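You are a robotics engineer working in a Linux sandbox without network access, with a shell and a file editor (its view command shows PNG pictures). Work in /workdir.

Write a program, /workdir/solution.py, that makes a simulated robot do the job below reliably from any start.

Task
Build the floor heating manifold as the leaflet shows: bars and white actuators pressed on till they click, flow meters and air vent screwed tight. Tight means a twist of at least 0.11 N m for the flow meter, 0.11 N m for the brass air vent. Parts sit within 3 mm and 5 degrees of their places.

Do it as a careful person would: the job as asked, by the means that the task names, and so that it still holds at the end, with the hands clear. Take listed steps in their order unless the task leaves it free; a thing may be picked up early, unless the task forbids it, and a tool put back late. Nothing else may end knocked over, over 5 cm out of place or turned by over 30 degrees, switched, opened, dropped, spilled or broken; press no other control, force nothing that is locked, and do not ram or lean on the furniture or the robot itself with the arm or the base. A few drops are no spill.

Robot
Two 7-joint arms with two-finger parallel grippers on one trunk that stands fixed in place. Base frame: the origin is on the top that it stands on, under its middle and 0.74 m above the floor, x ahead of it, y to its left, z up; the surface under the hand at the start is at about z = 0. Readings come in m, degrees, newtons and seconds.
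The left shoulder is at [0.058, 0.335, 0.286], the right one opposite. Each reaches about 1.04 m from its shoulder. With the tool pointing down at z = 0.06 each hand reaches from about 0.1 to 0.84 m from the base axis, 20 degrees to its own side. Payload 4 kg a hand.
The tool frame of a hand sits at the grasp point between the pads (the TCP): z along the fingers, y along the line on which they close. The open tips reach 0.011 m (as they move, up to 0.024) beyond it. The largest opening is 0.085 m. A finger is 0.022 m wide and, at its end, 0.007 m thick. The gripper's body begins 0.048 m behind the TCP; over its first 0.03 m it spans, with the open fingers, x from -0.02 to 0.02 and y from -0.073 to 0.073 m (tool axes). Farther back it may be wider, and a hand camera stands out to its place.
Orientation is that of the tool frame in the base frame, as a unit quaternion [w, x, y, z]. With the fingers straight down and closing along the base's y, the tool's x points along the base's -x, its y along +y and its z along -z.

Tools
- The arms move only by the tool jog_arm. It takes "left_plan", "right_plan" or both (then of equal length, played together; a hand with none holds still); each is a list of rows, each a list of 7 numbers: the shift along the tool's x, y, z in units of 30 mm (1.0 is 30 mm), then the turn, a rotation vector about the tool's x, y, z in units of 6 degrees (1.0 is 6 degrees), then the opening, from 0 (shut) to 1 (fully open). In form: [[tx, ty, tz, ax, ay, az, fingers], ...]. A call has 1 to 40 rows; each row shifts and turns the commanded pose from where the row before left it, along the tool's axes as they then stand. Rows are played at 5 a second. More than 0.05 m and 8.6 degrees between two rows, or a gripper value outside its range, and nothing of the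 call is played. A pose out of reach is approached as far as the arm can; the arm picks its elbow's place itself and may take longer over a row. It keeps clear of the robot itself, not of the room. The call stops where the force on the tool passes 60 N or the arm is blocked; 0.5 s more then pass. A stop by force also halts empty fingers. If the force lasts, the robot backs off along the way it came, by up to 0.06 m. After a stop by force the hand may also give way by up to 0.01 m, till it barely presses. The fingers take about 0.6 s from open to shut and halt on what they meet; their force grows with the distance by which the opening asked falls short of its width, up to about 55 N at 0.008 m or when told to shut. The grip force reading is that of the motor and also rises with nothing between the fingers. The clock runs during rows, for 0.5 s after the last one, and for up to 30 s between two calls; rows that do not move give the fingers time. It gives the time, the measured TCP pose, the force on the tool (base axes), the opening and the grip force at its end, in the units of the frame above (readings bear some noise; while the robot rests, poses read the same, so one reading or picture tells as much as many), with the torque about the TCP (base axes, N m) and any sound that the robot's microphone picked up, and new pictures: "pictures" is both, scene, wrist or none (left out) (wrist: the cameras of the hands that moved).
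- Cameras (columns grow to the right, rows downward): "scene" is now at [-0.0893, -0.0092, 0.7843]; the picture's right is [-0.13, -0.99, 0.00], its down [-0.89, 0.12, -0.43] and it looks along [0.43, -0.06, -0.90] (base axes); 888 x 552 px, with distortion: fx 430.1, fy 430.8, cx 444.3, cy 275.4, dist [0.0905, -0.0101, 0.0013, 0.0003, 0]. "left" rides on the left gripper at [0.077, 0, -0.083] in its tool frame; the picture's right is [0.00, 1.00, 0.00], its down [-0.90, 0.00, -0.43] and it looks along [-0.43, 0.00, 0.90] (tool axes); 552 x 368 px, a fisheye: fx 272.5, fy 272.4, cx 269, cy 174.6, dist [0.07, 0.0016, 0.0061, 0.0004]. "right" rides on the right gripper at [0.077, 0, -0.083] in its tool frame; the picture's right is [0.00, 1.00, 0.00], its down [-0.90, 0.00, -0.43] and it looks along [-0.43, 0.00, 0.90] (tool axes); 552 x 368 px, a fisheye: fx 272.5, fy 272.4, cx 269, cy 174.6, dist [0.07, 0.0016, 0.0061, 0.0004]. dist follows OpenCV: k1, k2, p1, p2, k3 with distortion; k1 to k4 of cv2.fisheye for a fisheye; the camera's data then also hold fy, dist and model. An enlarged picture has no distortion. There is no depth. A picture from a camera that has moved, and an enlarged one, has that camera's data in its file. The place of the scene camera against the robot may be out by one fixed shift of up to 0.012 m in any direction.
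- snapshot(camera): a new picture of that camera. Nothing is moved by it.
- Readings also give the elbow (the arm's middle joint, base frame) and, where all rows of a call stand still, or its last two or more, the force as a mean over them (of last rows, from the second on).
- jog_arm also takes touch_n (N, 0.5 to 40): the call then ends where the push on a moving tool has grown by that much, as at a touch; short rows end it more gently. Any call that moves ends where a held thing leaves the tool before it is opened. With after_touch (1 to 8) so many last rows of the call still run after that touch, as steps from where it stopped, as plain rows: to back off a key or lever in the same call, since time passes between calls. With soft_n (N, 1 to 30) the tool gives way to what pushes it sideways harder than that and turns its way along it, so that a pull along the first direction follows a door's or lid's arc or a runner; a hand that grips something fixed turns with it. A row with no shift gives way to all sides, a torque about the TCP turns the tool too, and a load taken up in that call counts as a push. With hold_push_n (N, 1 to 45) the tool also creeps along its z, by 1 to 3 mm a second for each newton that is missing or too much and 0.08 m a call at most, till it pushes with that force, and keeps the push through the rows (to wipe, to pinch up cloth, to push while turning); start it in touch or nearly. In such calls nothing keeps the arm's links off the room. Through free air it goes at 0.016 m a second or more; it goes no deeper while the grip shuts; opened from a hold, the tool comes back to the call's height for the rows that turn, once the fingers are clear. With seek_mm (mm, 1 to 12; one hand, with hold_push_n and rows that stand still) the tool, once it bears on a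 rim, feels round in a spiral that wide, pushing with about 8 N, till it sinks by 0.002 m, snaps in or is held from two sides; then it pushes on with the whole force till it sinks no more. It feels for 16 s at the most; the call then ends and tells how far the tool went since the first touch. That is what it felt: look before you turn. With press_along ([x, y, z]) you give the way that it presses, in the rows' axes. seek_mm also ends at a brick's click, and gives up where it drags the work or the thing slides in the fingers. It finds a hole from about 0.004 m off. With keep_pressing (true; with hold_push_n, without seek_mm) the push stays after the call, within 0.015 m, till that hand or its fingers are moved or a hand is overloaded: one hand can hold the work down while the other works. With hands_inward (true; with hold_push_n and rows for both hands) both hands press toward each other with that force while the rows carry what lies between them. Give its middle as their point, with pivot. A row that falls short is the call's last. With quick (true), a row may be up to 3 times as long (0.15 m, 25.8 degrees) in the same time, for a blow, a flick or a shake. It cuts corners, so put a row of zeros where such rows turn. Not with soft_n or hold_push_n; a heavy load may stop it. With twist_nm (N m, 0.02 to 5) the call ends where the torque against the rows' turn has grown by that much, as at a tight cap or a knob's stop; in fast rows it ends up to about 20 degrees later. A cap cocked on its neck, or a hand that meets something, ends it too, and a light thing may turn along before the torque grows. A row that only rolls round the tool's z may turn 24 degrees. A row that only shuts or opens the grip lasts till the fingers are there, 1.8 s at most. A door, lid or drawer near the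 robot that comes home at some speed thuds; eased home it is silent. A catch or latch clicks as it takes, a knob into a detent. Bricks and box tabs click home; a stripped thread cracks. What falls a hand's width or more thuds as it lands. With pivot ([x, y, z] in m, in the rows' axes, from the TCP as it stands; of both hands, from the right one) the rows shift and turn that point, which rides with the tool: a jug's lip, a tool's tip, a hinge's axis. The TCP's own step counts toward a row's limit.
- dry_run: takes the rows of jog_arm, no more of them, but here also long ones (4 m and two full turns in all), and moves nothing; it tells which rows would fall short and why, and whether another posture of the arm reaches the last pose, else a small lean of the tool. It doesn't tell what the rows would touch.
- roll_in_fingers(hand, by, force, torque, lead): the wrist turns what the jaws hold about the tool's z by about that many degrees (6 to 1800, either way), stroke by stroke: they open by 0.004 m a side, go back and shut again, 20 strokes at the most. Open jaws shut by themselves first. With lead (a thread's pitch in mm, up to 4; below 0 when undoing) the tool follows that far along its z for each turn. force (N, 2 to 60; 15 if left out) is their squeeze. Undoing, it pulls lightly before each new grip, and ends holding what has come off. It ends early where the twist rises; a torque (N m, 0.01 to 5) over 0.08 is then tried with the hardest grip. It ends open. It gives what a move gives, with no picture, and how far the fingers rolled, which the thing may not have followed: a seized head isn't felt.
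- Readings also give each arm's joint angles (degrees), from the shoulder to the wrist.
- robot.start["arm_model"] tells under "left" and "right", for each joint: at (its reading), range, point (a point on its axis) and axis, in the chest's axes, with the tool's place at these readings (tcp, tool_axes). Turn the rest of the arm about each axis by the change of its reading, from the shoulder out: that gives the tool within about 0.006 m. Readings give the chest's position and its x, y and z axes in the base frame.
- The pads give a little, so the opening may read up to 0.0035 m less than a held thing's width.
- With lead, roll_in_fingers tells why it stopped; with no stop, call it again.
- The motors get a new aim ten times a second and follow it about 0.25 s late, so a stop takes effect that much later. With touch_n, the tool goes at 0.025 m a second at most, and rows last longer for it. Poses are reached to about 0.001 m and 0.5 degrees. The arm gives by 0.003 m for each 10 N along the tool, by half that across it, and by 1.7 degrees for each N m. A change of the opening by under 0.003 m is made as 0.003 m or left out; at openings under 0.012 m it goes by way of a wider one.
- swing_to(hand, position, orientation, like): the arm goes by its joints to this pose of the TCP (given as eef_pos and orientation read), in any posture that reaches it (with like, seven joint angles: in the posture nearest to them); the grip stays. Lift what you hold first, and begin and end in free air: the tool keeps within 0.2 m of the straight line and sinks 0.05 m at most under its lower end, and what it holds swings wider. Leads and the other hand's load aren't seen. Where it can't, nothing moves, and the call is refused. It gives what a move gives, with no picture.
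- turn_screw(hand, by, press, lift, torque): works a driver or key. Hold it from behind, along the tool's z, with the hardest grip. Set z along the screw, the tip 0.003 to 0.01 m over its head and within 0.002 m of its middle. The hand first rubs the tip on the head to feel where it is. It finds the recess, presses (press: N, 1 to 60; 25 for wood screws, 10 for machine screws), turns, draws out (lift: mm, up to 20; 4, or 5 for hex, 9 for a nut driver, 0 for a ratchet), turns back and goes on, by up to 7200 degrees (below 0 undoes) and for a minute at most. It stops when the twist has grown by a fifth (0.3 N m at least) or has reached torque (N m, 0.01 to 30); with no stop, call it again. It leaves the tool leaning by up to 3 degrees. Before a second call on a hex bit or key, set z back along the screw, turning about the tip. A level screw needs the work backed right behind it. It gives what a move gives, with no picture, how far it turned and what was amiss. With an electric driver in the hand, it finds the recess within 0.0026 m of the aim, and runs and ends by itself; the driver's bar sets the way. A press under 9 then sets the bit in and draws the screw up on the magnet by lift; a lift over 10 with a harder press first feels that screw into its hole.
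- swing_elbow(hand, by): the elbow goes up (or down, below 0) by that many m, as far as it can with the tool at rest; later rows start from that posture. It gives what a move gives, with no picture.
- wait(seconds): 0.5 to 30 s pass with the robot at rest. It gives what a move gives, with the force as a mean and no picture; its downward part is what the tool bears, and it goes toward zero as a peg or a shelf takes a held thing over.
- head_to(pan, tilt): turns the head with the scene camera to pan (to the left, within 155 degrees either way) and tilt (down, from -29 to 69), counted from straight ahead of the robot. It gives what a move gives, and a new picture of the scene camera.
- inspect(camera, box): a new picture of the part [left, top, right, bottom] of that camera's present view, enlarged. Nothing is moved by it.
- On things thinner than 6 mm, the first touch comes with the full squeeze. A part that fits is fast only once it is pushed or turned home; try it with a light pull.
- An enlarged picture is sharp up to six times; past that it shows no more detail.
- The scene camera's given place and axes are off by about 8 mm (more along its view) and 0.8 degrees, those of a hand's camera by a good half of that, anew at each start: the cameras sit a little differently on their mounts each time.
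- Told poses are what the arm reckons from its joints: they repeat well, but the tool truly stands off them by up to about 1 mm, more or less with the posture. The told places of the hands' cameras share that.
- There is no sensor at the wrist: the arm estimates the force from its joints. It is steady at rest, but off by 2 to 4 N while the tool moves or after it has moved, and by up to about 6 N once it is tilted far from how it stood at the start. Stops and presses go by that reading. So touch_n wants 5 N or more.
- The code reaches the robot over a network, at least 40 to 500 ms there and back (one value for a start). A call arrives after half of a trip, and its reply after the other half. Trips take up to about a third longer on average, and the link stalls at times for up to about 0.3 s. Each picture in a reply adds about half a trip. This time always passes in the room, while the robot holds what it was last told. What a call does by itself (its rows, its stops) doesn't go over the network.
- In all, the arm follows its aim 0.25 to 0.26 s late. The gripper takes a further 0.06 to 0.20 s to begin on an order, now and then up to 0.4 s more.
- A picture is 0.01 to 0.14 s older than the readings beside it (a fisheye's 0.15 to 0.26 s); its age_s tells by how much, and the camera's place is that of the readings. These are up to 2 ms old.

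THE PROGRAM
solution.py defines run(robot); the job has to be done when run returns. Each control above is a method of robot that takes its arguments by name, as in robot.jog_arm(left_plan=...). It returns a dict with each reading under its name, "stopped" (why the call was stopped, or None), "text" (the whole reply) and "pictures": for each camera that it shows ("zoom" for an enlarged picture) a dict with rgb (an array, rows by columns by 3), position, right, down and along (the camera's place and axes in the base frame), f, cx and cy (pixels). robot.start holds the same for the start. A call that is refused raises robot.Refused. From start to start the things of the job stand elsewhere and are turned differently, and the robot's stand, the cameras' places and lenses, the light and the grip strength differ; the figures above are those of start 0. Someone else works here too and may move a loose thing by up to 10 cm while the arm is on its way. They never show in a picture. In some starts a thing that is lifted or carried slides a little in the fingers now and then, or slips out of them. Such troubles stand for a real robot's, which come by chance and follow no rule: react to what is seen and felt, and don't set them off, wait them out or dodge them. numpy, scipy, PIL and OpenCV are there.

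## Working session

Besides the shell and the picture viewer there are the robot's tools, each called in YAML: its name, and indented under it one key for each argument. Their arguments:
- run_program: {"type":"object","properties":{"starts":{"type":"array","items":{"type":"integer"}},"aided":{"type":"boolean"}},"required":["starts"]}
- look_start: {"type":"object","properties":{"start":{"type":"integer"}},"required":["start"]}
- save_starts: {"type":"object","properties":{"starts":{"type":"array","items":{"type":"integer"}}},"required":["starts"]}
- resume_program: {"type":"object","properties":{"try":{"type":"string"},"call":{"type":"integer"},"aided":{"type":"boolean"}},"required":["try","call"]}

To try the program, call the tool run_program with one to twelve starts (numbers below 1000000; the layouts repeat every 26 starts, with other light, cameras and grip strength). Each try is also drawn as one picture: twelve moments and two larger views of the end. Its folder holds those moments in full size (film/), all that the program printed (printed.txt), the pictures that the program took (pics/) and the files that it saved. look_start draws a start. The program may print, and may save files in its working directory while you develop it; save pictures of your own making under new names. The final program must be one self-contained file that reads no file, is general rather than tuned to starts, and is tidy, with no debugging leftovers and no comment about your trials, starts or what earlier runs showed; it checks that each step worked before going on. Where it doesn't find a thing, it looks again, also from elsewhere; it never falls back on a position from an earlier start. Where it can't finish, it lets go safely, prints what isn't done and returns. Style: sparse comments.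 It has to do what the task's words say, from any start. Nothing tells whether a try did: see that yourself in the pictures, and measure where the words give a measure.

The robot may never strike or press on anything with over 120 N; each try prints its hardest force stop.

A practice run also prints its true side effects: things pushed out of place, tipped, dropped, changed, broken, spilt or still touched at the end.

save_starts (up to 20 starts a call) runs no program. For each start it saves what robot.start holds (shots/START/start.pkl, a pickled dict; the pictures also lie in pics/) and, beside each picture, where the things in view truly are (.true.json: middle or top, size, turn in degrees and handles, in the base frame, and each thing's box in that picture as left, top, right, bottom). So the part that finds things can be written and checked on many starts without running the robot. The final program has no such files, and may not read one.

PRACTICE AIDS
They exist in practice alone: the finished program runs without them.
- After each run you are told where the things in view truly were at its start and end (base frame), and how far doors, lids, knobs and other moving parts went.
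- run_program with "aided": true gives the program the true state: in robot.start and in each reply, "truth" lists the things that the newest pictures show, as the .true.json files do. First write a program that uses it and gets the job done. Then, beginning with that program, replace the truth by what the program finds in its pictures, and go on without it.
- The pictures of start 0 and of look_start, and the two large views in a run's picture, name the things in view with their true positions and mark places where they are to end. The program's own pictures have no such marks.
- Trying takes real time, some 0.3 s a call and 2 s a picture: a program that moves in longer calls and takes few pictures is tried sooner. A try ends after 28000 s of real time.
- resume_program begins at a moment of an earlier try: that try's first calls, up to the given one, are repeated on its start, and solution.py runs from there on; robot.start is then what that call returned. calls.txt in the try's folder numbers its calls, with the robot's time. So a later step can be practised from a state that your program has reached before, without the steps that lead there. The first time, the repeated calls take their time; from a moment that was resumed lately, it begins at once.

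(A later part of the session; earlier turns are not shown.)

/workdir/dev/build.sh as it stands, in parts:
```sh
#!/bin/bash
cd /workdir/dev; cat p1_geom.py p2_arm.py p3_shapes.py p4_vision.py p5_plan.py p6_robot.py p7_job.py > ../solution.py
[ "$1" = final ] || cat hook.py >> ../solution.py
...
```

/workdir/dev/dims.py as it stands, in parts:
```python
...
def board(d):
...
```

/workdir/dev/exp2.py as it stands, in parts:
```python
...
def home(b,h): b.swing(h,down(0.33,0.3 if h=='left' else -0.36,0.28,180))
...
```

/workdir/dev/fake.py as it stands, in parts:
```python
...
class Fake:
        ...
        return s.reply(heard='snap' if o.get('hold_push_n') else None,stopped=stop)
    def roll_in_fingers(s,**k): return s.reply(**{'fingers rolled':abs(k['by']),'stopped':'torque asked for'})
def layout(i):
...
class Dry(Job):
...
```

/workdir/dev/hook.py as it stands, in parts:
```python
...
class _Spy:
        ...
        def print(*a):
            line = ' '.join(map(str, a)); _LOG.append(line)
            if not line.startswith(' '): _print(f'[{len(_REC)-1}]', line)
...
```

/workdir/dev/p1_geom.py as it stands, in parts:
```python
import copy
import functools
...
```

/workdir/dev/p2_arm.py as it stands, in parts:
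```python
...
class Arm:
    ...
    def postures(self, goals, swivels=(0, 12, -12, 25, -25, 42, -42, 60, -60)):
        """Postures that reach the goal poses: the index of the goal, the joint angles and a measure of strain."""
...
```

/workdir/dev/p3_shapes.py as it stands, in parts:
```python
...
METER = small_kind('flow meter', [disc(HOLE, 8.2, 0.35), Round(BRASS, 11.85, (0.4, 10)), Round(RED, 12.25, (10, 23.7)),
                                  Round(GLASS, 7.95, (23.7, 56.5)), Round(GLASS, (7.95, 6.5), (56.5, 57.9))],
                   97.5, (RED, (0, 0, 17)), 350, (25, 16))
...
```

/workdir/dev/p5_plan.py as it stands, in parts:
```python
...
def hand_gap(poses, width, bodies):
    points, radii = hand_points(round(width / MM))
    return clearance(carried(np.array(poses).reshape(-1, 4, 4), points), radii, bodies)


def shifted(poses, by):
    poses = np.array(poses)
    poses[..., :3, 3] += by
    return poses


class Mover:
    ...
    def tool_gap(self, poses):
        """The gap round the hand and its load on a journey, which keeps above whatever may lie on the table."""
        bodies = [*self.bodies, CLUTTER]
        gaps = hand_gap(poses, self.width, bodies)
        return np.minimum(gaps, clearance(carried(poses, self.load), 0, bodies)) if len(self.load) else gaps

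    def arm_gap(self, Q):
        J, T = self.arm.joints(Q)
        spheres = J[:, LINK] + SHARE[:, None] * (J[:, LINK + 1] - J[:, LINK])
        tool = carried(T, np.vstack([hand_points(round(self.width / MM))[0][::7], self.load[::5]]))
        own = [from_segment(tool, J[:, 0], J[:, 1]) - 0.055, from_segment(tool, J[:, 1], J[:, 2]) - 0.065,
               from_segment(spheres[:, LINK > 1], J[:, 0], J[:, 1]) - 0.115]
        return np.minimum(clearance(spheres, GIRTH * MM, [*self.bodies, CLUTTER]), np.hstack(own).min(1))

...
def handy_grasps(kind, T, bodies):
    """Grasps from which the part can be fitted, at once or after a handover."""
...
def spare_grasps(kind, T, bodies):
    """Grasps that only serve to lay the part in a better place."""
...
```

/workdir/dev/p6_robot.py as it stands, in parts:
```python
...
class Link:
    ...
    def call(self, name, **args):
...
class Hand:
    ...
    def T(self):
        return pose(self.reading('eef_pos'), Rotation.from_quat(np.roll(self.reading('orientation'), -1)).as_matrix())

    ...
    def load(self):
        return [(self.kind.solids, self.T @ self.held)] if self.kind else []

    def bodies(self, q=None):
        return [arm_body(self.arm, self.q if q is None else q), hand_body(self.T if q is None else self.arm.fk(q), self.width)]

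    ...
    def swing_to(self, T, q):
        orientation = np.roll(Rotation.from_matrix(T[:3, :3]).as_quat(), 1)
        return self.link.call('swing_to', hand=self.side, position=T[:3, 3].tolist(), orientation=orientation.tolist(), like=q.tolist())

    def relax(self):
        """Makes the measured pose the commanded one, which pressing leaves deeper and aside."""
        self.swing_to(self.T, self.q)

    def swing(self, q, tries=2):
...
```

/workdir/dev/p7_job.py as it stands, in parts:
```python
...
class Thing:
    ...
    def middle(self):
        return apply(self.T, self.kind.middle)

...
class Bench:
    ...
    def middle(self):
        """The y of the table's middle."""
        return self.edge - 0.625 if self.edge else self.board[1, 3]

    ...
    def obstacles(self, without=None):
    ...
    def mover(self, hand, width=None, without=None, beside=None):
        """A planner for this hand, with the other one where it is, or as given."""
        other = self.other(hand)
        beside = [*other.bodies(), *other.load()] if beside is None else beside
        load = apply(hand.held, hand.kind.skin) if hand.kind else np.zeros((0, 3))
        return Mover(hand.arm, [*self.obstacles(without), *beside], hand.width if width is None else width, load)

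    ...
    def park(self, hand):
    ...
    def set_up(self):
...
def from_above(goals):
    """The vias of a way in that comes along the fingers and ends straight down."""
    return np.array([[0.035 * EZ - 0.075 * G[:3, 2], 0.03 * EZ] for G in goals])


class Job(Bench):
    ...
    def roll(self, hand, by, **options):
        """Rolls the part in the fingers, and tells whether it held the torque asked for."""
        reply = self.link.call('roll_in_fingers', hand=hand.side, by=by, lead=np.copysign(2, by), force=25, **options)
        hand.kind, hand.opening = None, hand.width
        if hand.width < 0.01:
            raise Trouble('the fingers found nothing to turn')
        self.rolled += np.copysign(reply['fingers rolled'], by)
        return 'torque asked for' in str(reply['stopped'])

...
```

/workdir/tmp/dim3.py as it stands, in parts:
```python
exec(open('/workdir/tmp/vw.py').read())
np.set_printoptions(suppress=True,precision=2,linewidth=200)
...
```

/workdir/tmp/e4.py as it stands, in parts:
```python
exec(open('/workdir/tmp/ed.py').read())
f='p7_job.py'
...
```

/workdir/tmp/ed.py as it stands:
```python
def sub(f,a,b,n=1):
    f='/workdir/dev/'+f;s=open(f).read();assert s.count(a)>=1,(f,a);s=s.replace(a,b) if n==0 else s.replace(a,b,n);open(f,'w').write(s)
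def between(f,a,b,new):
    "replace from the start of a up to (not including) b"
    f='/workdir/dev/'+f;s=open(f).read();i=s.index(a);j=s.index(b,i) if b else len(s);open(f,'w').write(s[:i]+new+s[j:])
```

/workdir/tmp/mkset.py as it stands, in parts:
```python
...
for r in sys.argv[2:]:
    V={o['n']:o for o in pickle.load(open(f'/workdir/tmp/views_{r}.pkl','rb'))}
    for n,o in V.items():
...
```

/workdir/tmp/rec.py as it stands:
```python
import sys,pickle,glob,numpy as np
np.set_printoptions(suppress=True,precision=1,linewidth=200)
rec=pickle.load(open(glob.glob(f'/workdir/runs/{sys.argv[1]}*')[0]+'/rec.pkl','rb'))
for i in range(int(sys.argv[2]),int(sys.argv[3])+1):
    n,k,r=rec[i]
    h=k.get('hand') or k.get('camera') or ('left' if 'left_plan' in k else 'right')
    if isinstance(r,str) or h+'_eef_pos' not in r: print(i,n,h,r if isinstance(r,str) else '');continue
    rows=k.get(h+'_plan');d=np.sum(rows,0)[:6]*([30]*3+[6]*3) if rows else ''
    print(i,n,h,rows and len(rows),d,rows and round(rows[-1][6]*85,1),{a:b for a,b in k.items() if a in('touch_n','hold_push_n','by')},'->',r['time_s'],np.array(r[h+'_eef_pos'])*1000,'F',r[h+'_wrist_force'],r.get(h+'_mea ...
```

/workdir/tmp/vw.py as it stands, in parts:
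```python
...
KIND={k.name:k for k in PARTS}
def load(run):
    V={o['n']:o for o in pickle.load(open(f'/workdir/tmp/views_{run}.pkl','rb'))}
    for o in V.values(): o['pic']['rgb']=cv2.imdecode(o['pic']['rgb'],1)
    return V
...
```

```bash
cd /workdir; cat > tmp/e5.py <<'E'
exec(open('/workdir/tmp/ed.py').read())
sub('p6_robot.py','''        self.swing_to(self.T, self.q)
''','''        with contextlib.suppress(Trouble):
            self.swing_to(self.T, self.q)
''')
sub('p1_geom.py','import copy','import contextlib\nimport copy')
sub('p7_job.py','''        reply = self.link.call('roll_in_fingers', hand=hand.side, by=by, lead=np.copysign(2, by), force=25, **options)
        hand.kind, hand.opening = None, hand.width
''','''        hand.kind = None
        reply = self.link.call('roll_in_fingers', hand=hand.side, by=by, lead=np.copysign(2, by), force=25, **options)
        hand.opening = hand.width
''')
sub('fake.py',"    def roll_in_fingers(s,**k): return","    def roll_in_fingers(s,**k): return")
E
python3 tmp/e5.py; sed -i "s#^rec=pickle.load(\(.*\))\$#rec=pickle.load(\1);rec=rec[0] if isinstance(rec,tuple) else rec#" tmp/rec.py; python3 - <<'E'
s=open('/workdir/tmp/vw.py').read()
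s=s.replace("def load(run):\n    V={o['n']:o for o in pickle.load(open(f'/workdir/tmp/views_{run}.pkl','rb'))}","def views(run):\n    f=f'/workdir/tmp/views_{run}.pkl'\n    return {o['n']:o for o in (pickle.load(open(f,'rb')) if os.path.exists(f) else pickle.load(open(f'/workdir/runs/{run}/rec.pkl','rb'))[1])}\ndef load(run):\n    V=views(run)")
open('/workdir/tmp/vw.py','w').write(s)
for f in ('sh','slides','mkset'):
    s=open(f'/workdir/tmp/{f}.py').read();s=s.replace("{o['n']:o for o in pickle.load(open(f'/workdir/tmp/views_{r}.pkl','rb'))}","views(r)");open(f'/workdir/tmp/{f}.py','w').write(s)
E
dev/build.sh; cat > tmp/l6.py <<'E'
import sys;sys.argv=['x'];__name__='x';exec(open('/workdir/dev/fake.py').read())
r=Fake(6);job=Dry(r);job.lay=layout(6);job.set_up()
for h in job.hands: job.park(h)
print([h.home.round() for h in job.hands],job.edge,job.board[:3,3])
for t in job.loose: print(t.kind.name,t.middle*1000,t.T[:3,2])
t=min((t for t in job.loose if t.kind is METER),key=lambda t:t.middle[0]);bodies=job.obstacles(t)
for name,ch in (('handy',handy_grasps(METER,t.T,bodies)),('spare',spare_grasps(METER,t.T,bodies))):
    print(name,len(ch))
    for hand in job.hands:
        other=job.other(hand);G=np.array([c[0] for c in ch]);m=job.mover(hand,ch[0][2],t,other.bodies(other.home))
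        a=hand_gap(G,ch[0][2],m.bodies);b=m.tool_gap(shifted(G,from_above(G)[:,0]));idx,Q,c=hand.arm.postures(G);ag=m.arm_gap(Q) if len(Q) else np.zeros(0)
        best=np.full(len(G),-1.);np.maximum.at(best,idx,ag)
        for i in np.argsort(-np.minimum(np.minimum(a,b),best))[:4]: print('  ',hand.side,'z',G[i,:3,2]*10,'x',G[i,:3,0]*10,'hand gap %.0f via gap %.0f arm gap %.0f'%(a[i]*1e3,b[i]*1e3,best[i]*1e3))
E
OPENBLAS_NUM_THREADS=1 python3 tmp/l6.py
```

```text
1801 ../solution.py
[array([  7., -10.,   0.,  94.,   0.,  95.,  -7.]), array([-49.,   8.,   0.,  78.,  -0.,  95.,  50.])] 0.4360000000000001 [ 0.3 -0.2 -0. ]
red bar [335.1 248.   17.1] [1.  0.3 0.2]
blue bar [ 218.  -548.1   17.1] [-0.3 -0.9  0.2]
flow meter [410.   24.   11.5] [-0.7  0.7 -0.1]
actuator [ 339. -660.   20.] [0.2 1.  0. ]
flow meter [ 63.  239.   11.5] [-0.7 -0.7 -0.1]
actuator [ 410. -488.   20.] [-0.6  0.8  0. ]
flow meter [154.  -74.   11.5] [-0.4  0.9 -0.1]
actuator [ 313. -387.   20.] [ 0.1 -1.   0. ]
air vent [322.   78.   14.7] [0.9 0.4 0. ]
handy 19
   left z [ 4.   4.6 -7.9] x [5.2 6.  6.1] hand gap 30 via gap 30 arm gap -3
   left z [ 0.9  1.  -9.9] x [6.5 7.5 1.3] hand gap 30 via gap 30 arm gap -1000
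   left z [-0.9 -1.  -9.9] x [ 6.5  7.5 -1.3] hand gap 30 via gap 30 arm gap -1000
   left z [ 0.9  1.  -9.9] x [-6.5 -7.5 -1.3] hand gap 30 via gap 30 arm gap -1000
   right z [ 4.   4.6 -7.9] x [5.2 6.  6.1] hand gap -1 via gap 29 arm gap 17
   right z [ 2.5  2.9 -9.2] x [-6.1 -7.  -3.8] hand gap -2 via gap 19 arm gap 30
   right z [-0.7  2.3 -9.7] x [-6.5 -7.5 -1.3] hand gap -10 via gap 2 arm gap 30
   right z [-0.7  2.3 -9.7] x [6.5 7.5 1.3] hand gap -10 via gap 2 arm gap 30
spare 26
   left z [ 4.   4.6 -7.9] x [-5.2 -6.  -6.1] hand gap 30 via gap 24 arm gap 9
   left z [ 4.   4.6 -7.9] x [5.2 6.  6.1] hand gap 30 via gap 30 arm gap -4
   left z [ 0.9  1.  -9.9] x [ 7.5 -6.6  0. ] hand gap 30 via gap 30 arm gap -1000
   left z [ 0.9  1.  -9.9] x [-7.5  6.6  0. ] hand gap 30 via gap 30 arm gap -1000
   right z [ 0.9  1.  -9.9] x [-6.5 -7.5 -1.3] hand gap -2 via gap 0 arm gap 19
   right z [ 4.   4.6 -7.9] x [5.2 6.  6.1] hand gap -4 via gap 29 arm gap 17
   right z [ 4.   4.6 -7.9] x [-5.2 -6.  -6.1] hand gap -4 via gap 24 arm gap 18
   right z [ 2.5  2.9 -9.2] x [-6.1 -7.  -3.8] hand gap -8 via gap 19 arm gap 30
```

```bash
cd /workdir && wc -l dev/*.py && cat dev/build.sh
```

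```text
    79 dev/base0.py
    97 dev/dims.py
    19 dev/dims2.py
    35 dev/dims3.py
    37 dev/dims4.py
    44 dev/exp1.py
    48 dev/exp2.py
    14 dev/exp3.py
    24 dev/exp4.py
    87 dev/explore.py
    84 dev/fake.py
    84 dev/hook.py
    16 dev/kin_check.py
    22 dev/lib.py
    12 dev/mklay.py
    89 dev/old_shapes.py
    66 dev/p1_geom.py
    94 dev/p2_arm.py
   230 dev/p3_shapes.py
   282 dev/p4_vision.py
   281 dev/p5_plan.py
   158 dev/p6_robot.py
   606 dev/p7_job.py
    35 dev/replay.py
     9 dev/t1.py
    18 dev/t2.py
    22 dev/t3.py
    31 dev/t4.py
    21 dev/tri.py
  2644 total
#!/bin/bash
cd /workdir/dev; cat p1_geom.py p2_arm.py p3_shapes.py p4_vision.py p5_plan.py p6_robot.py p7_job.py > ../solution.py
[ "$1" = final ] || cat hook.py >> ../solution.py
python3 -m py_compile ../solution.py && wc -l ../solution.py
```

```bash
cd /workdir && cat dev/p1_geom.py dev/p2_arm.py dev/p3_shapes.py
```

```text
import contextlib
import copy
import functools
import itertools

import cv2
import numpy as np
from scipy.spatial.transform import Rotation

MM = 0.001
EX, EY, EZ = np.eye(3)


def unit(v):
    v = np.asarray(v, float)
    return v / np.maximum(np.linalg.norm(v, axis=-1, keepdims=True), 1e-12)


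def rotation(vector):
    return cv2.Rodrigues(np.asarray(vector, float))[0]


def turn(axis, degrees):
    return rotation(unit(axis) * np.radians(degrees))


def pose(p=(0, 0, 0), R=None):
    T = np.eye(4)
    T[:3, 3] = p
    if R is not None:
        T[:3, :3] = R
    return T


def turned(axis, degrees):
    return pose(R=turn(axis, degrees))


def inverse(T):
    return pose(-T[:3, :3].T @ T[:3, 3], T[:3, :3].T)


def apply(T, X):
    return np.asarray(X, float) @ T[:3, :3].T + T[:3, 3]


def twist(v):
    return pose(v[:3], rotation(v[3:6]))


def rotvec(R):
    return Rotation.from_matrix(R[:3, :3]).as_rotvec()


def angle(a, b):
    return float(np.degrees(np.arccos(np.clip(unit(a) @ unit(b), -1, 1))))


def frame(z, y):
    z = unit(z)
    x = unit(np.cross(y, z))
    return np.column_stack([x, np.cross(z, x), z])


def gap(A, B):
    return np.linalg.norm(A[:3, 3] - B[:3, 3]), np.degrees(np.linalg.norm(rotvec(A[:3, :3].T @ B[:3, :3])))


# ---------------------------------------------------------------- kinematics

def about(axis, radians):
    K = np.cross(np.eye(3), axis)
    s, c = np.sin(radians)[:, None, None], np.cos(radians)[:, None, None]
    return np.eye(3) + s * K + (1 - c) * (K @ K)


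def zyz(R, branch):
    b = branch * np.arccos(np.clip(R[:, 2, 2], -1, 1))
    a = np.arctan2(branch * R[:, 1, 2], branch * R[:, 0, 2])
    rest = (about(EZ, a) @ about(EY, b)).transpose(0, 2, 1) @ R
    return np.column_stack([a, b, np.arctan2(rest[:, 1, 0], rest[:, 0, 0])])


class Arm:
    """Forward and inverse kinematics of one arm; joint angles in degrees, any number of postures at once."""

    def __init__(self, model, chest):
        self.lo, self.hi = np.array(model['range'], float).T
        self.points, self.axes = apply(chest, model['point']), unit(model['axis']) @ chest[:3, :3].T
        axes = np.array(model['tool_axes'], float)
        self.tool = chest @ pose(model['tcp'], frame(axes[2], axes[1]))
        points, axes, tool = self.chain(-np.array([model['at']], float))
        self.points, self.axes, self.tool = points[0], axes[0], tool[0]
        self.signs = np.sign(self.axes[:, 1] + self.axes[:, 2])
        self.shoulder = np.array([*self.points[0, :2], self.points[1, 2]])
        heights = [*self.points[[1, 3, 5], 2], self.tool[2, 3]]
        self.upper, self.fore, self.hand = np.diff(heights)

    def chain(self, Q):
        Q = np.radians(Q)
        R, t = np.tile(np.eye(3), (len(Q), 1, 1)), np.zeros((len(Q), 3))
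        points, axes = [], []
        for i in range(7):
            points.append(R @ self.points[i] + t)
            axes.append(R @ self.axes[i])
            R = R @ about(self.axes[i], Q[:, i])
            t = points[-1] - R @ self.points[i]
        T = np.tile(np.eye(4), (len(Q), 1, 1))
        T[:, :3, :3], T[:, :3, 3] = R, t
        return np.stack(points, 1), np.stack(axes, 1), T @ self.tool

    def fk(self, q):
        return self.chain(np.array([q], float))[2][0]

    def track(self, Q, goals, rounds=5):
        """Least joint motion from Q to the goal poses, and whether each got there."""
        goals = np.broadcast_to(goals, (len(Q), 4, 4))
        for _ in range(rounds + 1):
            points, axes, T = self.chain(Q)
            spin = Rotation.from_matrix(goals[:, :3, :3] @ T[:, :3, :3].transpose(0, 2, 1)).as_rotvec()
            error = np.hstack([goals[:, :3, 3] - T[:, :3, 3], 0.3 * spin])
            J = np.concatenate([np.cross(axes, T[:, None, :3, 3] - points), 0.3 * axes], 2)
            step = J @ np.linalg.solve(J.transpose(0, 2, 1) @ J + 1e-5 * np.eye(6), error[..., None])
            Q = Q + np.clip(np.degrees(step[..., 0]), -15, 15)
        return Q, np.linalg.norm(error, axis=1) < 3e-4

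    def room(self, Q):
        return np.minimum(Q - self.lo, self.hi - Q).min(-1)

    def postures(self, goals, swivels=(0, 12, -12, 25, -25, 42, -42, 60, -60)):
        """Postures that reach the goal poses: the index of the goal, the joint angles and a measure of strain."""
        goals = np.array(goals).reshape(-1, 4, 4)
        index, swivel, shoulder, wrist = (a.ravel() for a in np.meshgrid(
            np.arange(len(goals)), np.radians(swivels), (1, -1), (1, -1), indexing='ij'))
        reach = goals[index, :3, 3] - self.hand * goals[index, :3, 2] - self.shoulder
        d, u = np.linalg.norm(reach, axis=1), unit(reach)
        side = unit(np.cross(EZ, u))
        up = np.cos(swivel)[:, None] * np.cross(u, side) + np.sin(swivel)[:, None] * side
        lift = np.arccos(np.clip((self.upper ** 2 + d * d - self.fore ** 2) / (2 * self.upper * d), -1, 1))
        bend = np.arccos(np.clip((d * d - self.upper ** 2 - self.fore ** 2) / (2 * self.upper * self.fore), -1, 1))
        z, y = np.cos(lift)[:, None] * u + np.sin(lift)[:, None] * up, np.cross(up, u)
        upper = np.stack([np.cross(y, z), y, z], 2)
        hand = (upper @ about(EY, bend)).transpose(0, 2, 1) @ goals[index, :3, :3] @ self.tool[:3, :3].T
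        Q = np.degrees(np.column_stack([zyz(upper, shoulder), bend, zyz(hand, wrist)])) * self.signs
        keep = (bend > 0.2) & (self.room(Q) > -4) & (np.abs(Q[:, [0, 2]]) < 150).all(1)
        if not keep.any():
            return index[keep], Q[keep], swivel[keep]
        index, swivel = index[keep], swivel[keep]
        Q, reached = self.track(Q[keep], goals[index])
        strain = (np.degrees(swivel) / 45) ** 2 + (Q[:, 2] / 90) ** 2 + (Q[:, 4] / 130) ** 2 + 0.5 * (Q[:, 5] < 0)
        strain += (np.maximum(0, 1 - np.minimum(Q - self.lo, self.hi - Q) / 20) ** 2).sum(1)
        strain += np.maximum(0, 1 - np.abs(Q[:, 5]) / 20)
        keep = reached & (self.room(Q) > 2.5)
        return index[keep], Q[keep], strain[keep]

    def joints(self, Q):
        """The foot, shoulder, elbow, wrist and flange of each posture, and the tool's pose."""
        points, _, T = self.chain(Q)
        foot = np.broadcast_to(self.shoulder * [1, 1, 0], (len(Q), 3))
        return np.stack([foot, points[:, 1], points[:, 3], points[:, 5], T[:, :3, 3] - 0.19 * T[:, :3, 2]], 1), T


# ---------------------------------------------------------------- shapes (sizes in mm)

RED, BLUE, BRASS, WOOD, WHITE, DARK, NONE, STEEL, GREY, GLASS, HOLE, ROBOT = range(12)
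SHADE = 16  # added to a colour for a face that differs from its neighbour by its light alone
AXES = {'x': frame(EX, EY), 'y': frame(EY, EZ), 'z': np.eye(3)}


class Box:
    def __init__(self, colour, x, y, z, within=np.eye(4)):
        lo, hi = np.sort(np.array([x, y, z], float) * MM).T
        self.colour, self.T, self.half = colour, within @ pose((lo + hi) / 2), (hi - lo) / 2
        self.size = np.linalg.norm(self.half)

    def hit(self, o, d):
        d = np.where(np.abs(d) < 1e-12, 1e-12, d)
        a, b = (-self.half - o) / d, (self.half - o) / d
        near, far = np.minimum(a, b).max(1), np.maximum(a, b).min(1)
        return np.where((near < far) & (near > 0), near, np.inf)

    def distance(self, X):
        out = np.abs(X) - self.half
        return np.linalg.norm(np.maximum(out, 0), axis=1) + np.minimum(out.max(1), 0)

    def skin(self, step):
        grid = np.meshgrid(*(np.linspace(-1, 1, int(np.ceil(2 * h / step)) + 1) for h in self.half))
        P = np.stack(grid, -1).reshape(-1, 3)
        return P[np.abs(P).max(1) == 1] * self.half

    def edges(self, eye, step):
        points, tangents = [], []
        for k in range(3):
            n = int(round(2 * self.half[k] / step + 0.2))
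            for a, b in itertools.product((-1, 1), repeat=2):
                P = np.empty((n, 3))
                P[:, k], P[:, k - 1], P[:, k - 2] = (2 * np.arange(n) + 1) / max(n, 1) - 1, a, b
                points.append(P * self.half)
                tangents.append(np.tile(np.eye(3)[k], (n, 1)))
        return np.vstack(points), np.vstack(tangents)


class Round:
    """A cylinder, or a cone if it is given two radii."""

    def __init__(self, colour, radius, span, at=(0, 0, 0), axis='z', within=np.eye(4)):
        self.colour = colour
        self.T = within @ pose(np.array(at) * MM, AXES[axis]) @ pose(EZ * np.mean(span) * MM)
        self.ends = np.broadcast_to(radius, 2) * MM
        self.radius, self.half = self.ends.mean(), (span[1] - span[0]) * MM / 2
        self.slope = (self.ends[1] - self.radius) / self.half
        self.size = np.hypot(self.ends.max(), self.half)

    def hit(self, o, d):
        k = self.slope
        r = self.radius + k * o[2]
        a = d[:, 0] ** 2 + d[:, 1] ** 2 - (k * d[:, 2]) ** 2
        b = o[0] * d[:, 0] + o[1] * d[:, 1] - k * r * d[:, 2]
        disc = b * b - a * (o[0] ** 2 + o[1] ** 2 - r * r)
        t = (-b - np.sqrt(np.maximum(disc, 0))) / np.where(np.abs(a) < 1e-12, 1e-12, a)
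        best = np.where((disc > 0) & (t > 0) & (np.abs(o[2] + t * d[:, 2]) <= self.half), t, np.inf)
        for z, r in zip((-self.half, self.half), self.ends):
            t = (z - o[2]) / np.where(np.abs(d[:, 2]) < 1e-12, 1e-12, d[:, 2])
            inside = (o[0] + t * d[:, 0]) ** 2 + (o[1] + t * d[:, 1]) ** 2 < r * r
            best = np.where(inside & (t > 0), np.minimum(t, best), best)
        return best

    def distance(self, X):
        side, end = np.hypot(X[:, 0], X[:, 1]) - self.ends.max(), np.abs(X[:, 2]) - self.half
        return np.hypot(np.maximum(side, 0), np.maximum(end, 0)) + np.minimum(np.maximum(side, end), 0)

    def ring(self, z, step):
        r = self.radius + self.slope * z
        a = np.linspace(0, 2 * np.pi, max(8, int(2 * np.pi * r / step)), endpoint=False)
        return np.column_stack([r * np.cos(a), r * np.sin(a), np.full(len(a), z)])

    def skin(self, step):
        return np.vstack([self.ring(z, step) for z in np.linspace(-self.half, self.half, int(2 * self.half / step) + 2)])

    def edges(self, eye, step):
        points = [self.ring(z, step) for z in (-self.half, self.half)]
        tangents = [unit(np.cross(EZ, P)) for P in points]
        c = (self.radius + self.slope * eye[2]) / max(np.hypot(eye[0], eye[1]), 1e-9)
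        n = max(1, int(round(2 * self.half / step)))
        z = ((2 * np.arange(n)[:, None] + 1) / n - 1) * self.half
        for a in np.arctan2(eye[1], eye[0]) + np.array([-1, 1]) * np.arccos(np.clip(c, -1, 1)):
            out = np.array([np.cos(a), np.sin(a), 0])
            points.append(self.radius * out + z * (self.slope * out + EZ))
            tangents.append(np.tile(unit(self.slope * out + EZ), (n, 1)))
        return np.vstack(points), np.vstack(tangents)


def disc(colour, radius, z):
    return Round(colour, radius, (z - 0.025, z + 0.025))


def skin(solids, step):
    return np.vstack([apply(solid.T, solid.skin(step)) for solid in solids])


def moved(solids, T):
    copies = [copy.copy(solid) for solid in solids]
    for solid in copies:
        solid.T = T @ solid.T
    return copies


def cast(bodies, eye, rays):
    """Distance and colour of what each ray meets first; bodies are pairs of solids and a pose."""
    depth, colour = np.full(len(rays), np.inf), np.full(len(rays), NONE)
    for solids, T in bodies:
        for solid in solids:
            S = T @ solid.T
            to = S[:3, 3] - eye
            near = np.flatnonzero(to @ to - np.maximum(rays @ to, 0) ** 2 < solid.size ** 2)
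            if len(near):
                t = solid.hit(-to @ S[:3, :3], rays[near] @ S[:3, :3])
                first = t < depth[near]
                depth[near[first]], colour[near[first]] = t[first], solid.colour
    return depth, colour


def outline(solids, T, eye, step, others=()):
    """Visible points where the colour changes: their places, the directions across, and the colours on both sides."""
    points, tangents = [], []
    for solid in solids:
        S = T @ solid.T
        P, D = solid.edges(apply(inverse(S), eye), step)
        points.append(apply(S, P))
        tangents.append(D @ S[:3, :3].T)
    P = np.vstack(points)
    across = unit(np.cross(P - eye, np.vstack(tangents)))
    rays = unit(P + np.array([0, 0.25, -0.25])[:, None, None] * MM * across - eye).reshape(-1, 3)
    depth, colour = (a.reshape(3, -1) for a in cast([(solids, T)], eye, rays))
    reach = np.linalg.norm(P - eye, axis=1)
    keep = (depth[0] > reach - 1.2 * MM) & (colour[1] != colour[2]) & (P[:, 2] > 1.5 * MM)
    if others:
        rays = unit(P + np.array([1.5, -1.5])[:, None, None] * MM * across - eye).reshape(-1, 3)
        keep &= cast(others, eye, rays)[0].reshape(2, -1).min(0) > reach
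    return P[keep], across[keep], colour[1:, keep]


class Kind:
    """A sort of thing: its solids, the ways it can rest on a flat top, and where its telling colours sit."""

    def __init__(self, name, solids, rests, spots, area, step, widths=(0, 0), spins=False):
        self.name, self.solids, self.area, self.spins = name, solids, area, spins
        self.step, self.width, self.top_width = np.array([step, *widths]) * MM
        self.skin = skin(solids, max(self.step, 6 * MM))
        self.middle = (self.skin.min(0) + self.skin.max(0)) / 2
        self.size = np.linalg.norm(self.skin - self.middle, axis=1).max()
        self.spots = [(colour, np.array(at) * MM) for colour, at in spots]
        self.rests = [pose(-EZ * apply(T, skin(solids, 4 * MM))[:, 2].min()) @ T for T in rests]


def board_solids():
    solids = [Box(WOOD, (-95, 95), (-150, 150), (0, 12))]
    for y in (-79, 79):
        solids.append(Box(STEEL, (-88, 88), (y - 7, y + 7), (12, 15)))
    for x, colour in ((47, RED), (-47, BLUE)):
        for y in (-50, 0, 50):
            solids += [Round(BRASS, 14, (12, 30), (x, y, 0)), Round(HOLE, 11.25, (30, 30.05), (x, y, 0))]
        for y in ((-86.3, -71.7), (71.7, 86.3)):
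            solids += [Box(colour, (x - 20.3, x + 20.3), y, (15, 33)), Box(colour, (x - 20.3, x - 16), y, (33, 54)),
                       Box(colour, (x + 16, x + 20.3), y, (33, 54))]
    return solids


def bar_kind(name, colour, tops):
    span = (-89, 119)
    solids = [Box(STEEL, span, (-15, 15), (-12, 12)), Box(STEEL, span, (-12, 12), (-15, 15)), *tops,
              *(Round(STEEL, 3, span, (0, y, z), 'x') for y in (-12, 12) for z in (-12, 12)),
              *(Round(BRASS, 10.5, (-29, -15), (x, 0, 0)) for x in (-50, 0, 50)),
              Round(BRASS, 12, (-129, -89), axis='x'), Round(colour, 5.3, (-20, 20), (-109, 0, 26), 'y')]
    rests = [turned(EX, 80), turned(EX, -80), np.eye(4)]
    return Kind(name, solids, rests, [(colour, (-109, 0, 26))], 350, 5, (30, 30))


def small_kind(name, solids, tilt, spot, area, widths):
    return Kind(name, solids, [turned(EY, tilt), np.eye(4)], [spot], area, 2.5, widths, spins=True)


LEAN = turned(EY, 28)
BOARD = Kind('board', board_solids(), [np.eye(4)], [(BLUE, (-47, y, 38)) for y in (-79, 79)], 800, 6)
LEAFLET = Kind('leaflet', [Box(WHITE, (0, 2), (-210, 210), (0, 297), LEAN), Box(WOOD, (-0.2, 0), (-197, -57), (15, 110), LEAN)],
               [np.eye(4)], [(WOOD, apply(LEAN, [0, -127, 62]))], 7000, 10)
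RED_BAR = bar_kind('red bar', RED, [Round(BRASS, 7.6 if x < 100 else 8, (15, 22.4), (x, 0, 0)) for x in (-50, 0, 50, 102)])
BLUE_BAR = bar_kind('blue bar', BLUE, [Round(GREY, 12, (15, 23), (x, 0, 0)) for x in (-50, 0, 50)])
METER = small_kind('flow meter', [disc(HOLE, 8.2, 0.35), Round(BRASS, 11.85, (0.4, 10)), Round(RED, 12.25, (10, 23.7)),
                                  Round(GLASS, 7.95, (23.7, 56.5)), Round(GLASS, (7.95, 6.5), (56.5, 57.9))],
                   97.5, (RED, (0, 0, 17)), 350, (25, 16))
VENT = small_kind('air vent', [disc(BRASS, 8.2, 0.3), disc(BRASS + SHADE, 11.35, 0.37), Round(BRASS, 11.35, (0.4, 10.1)),
                               Round(BRASS + SHADE, (11.35, 14.4), (10.1, 14)), Round(BRASS, 14.4, (14, 40.9)),
                               Round(BRASS + SHADE, 15.25, (40.9, 45.8)), disc(BRASS, 15.25, 45.82), Round(DARK, 4.85, (45.8, 54.7))],
                  88, (BRASS, (0, 0, 25)), 1100, (28.8, 30.8))
ACTUATOR = small_kind('actuator', [disc(DARK, 12.3, 0.3), disc(DARK + SHADE, 18, 0.37), Round(DARK, 18, (0.4, 12.6)),
                                   Round(GREY, (18, 20), (12.6, 14.6)), Round(WHITE, 20, (14.6, 44.1)),
                                   Round(WHITE + SHADE, (20, 16.1), (44.1, 48.1)), Round(BLUE, 10, (48.1, 52)), disc(BLUE + SHADE, 10, 52.02)],
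                      90, (WHITE, (0, 0, 30)), 1200, (40, 40))
PARTS = (RED_BAR, BLUE_BAR, METER, VENT, ACTUATOR)


def tips(width):
    """How far the finger tips reach beyond the TCP at this opening."""
    return np.sqrt(0.05715 ** 2 - (width / 2 - 0.0049) ** 2) - 0.03205


@functools.lru_cache(None)
def hand_solids(width_mm):
    w, tip = width_mm / 2, tips(width_mm * MM) / MM
    solids = [Box(ROBOT, (-20, 20), (-30, 30), (-70, -48)), Box(ROBOT, (-21, 21), (-70, 70), (-98, -70)),
              Round(ROBOT, 38, (-190, -98)), Box(ROBOT, (62, 101), (-15, 15), (-116, -79)),
              Box(ROBOT, (35, 83), (-47, 47), (-163, -137)), Box(ROBOT, (-56, -30), (-22, 22), (-121, -79))]
    for s in (-1, 1):
        solids += [Box(ROBOT, (-11, 11), (s * w, s * (w + 7)), (tip - 38, tip)),
                   Box(ROBOT, (-8, 8), (s * (w + 7), s * (w + 14)), (tip - 40, tip - 5)),
                   Box(ROBOT, (-19, 19), (s * w, s * (w + 14)), (-52, tip - 39)),
                   Box(ROBOT, (-14, 14), (s * (w + 14), s * (w + 36)), (tip - 60, tip - 41)),
                   Box(ROBOT, (-14, 14), (s * min(w + 25, 50), s * max(w + 36, 68)), (-72, tip - 58))]
    return solids


def limb(a, b, radius):
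    return Round(ROBOT, radius, (-0.7 * radius, np.linalg.norm(b - a) / MM + 0.7 * radius), within=pose(a, frame(b - a, [0.3, 1, 0.1])))


def mast_solids(pan):
    spin = turned(EZ, pan)
    return [Round(ROBOT, 48, (0, 90)), Box(ROBOT, (-100, 80), (-32, 32), (85, 115), spin),
            limb(*apply(spin, [[0, 0, 0.11], [-0.11, 0, 0.55]]), 26)]
```

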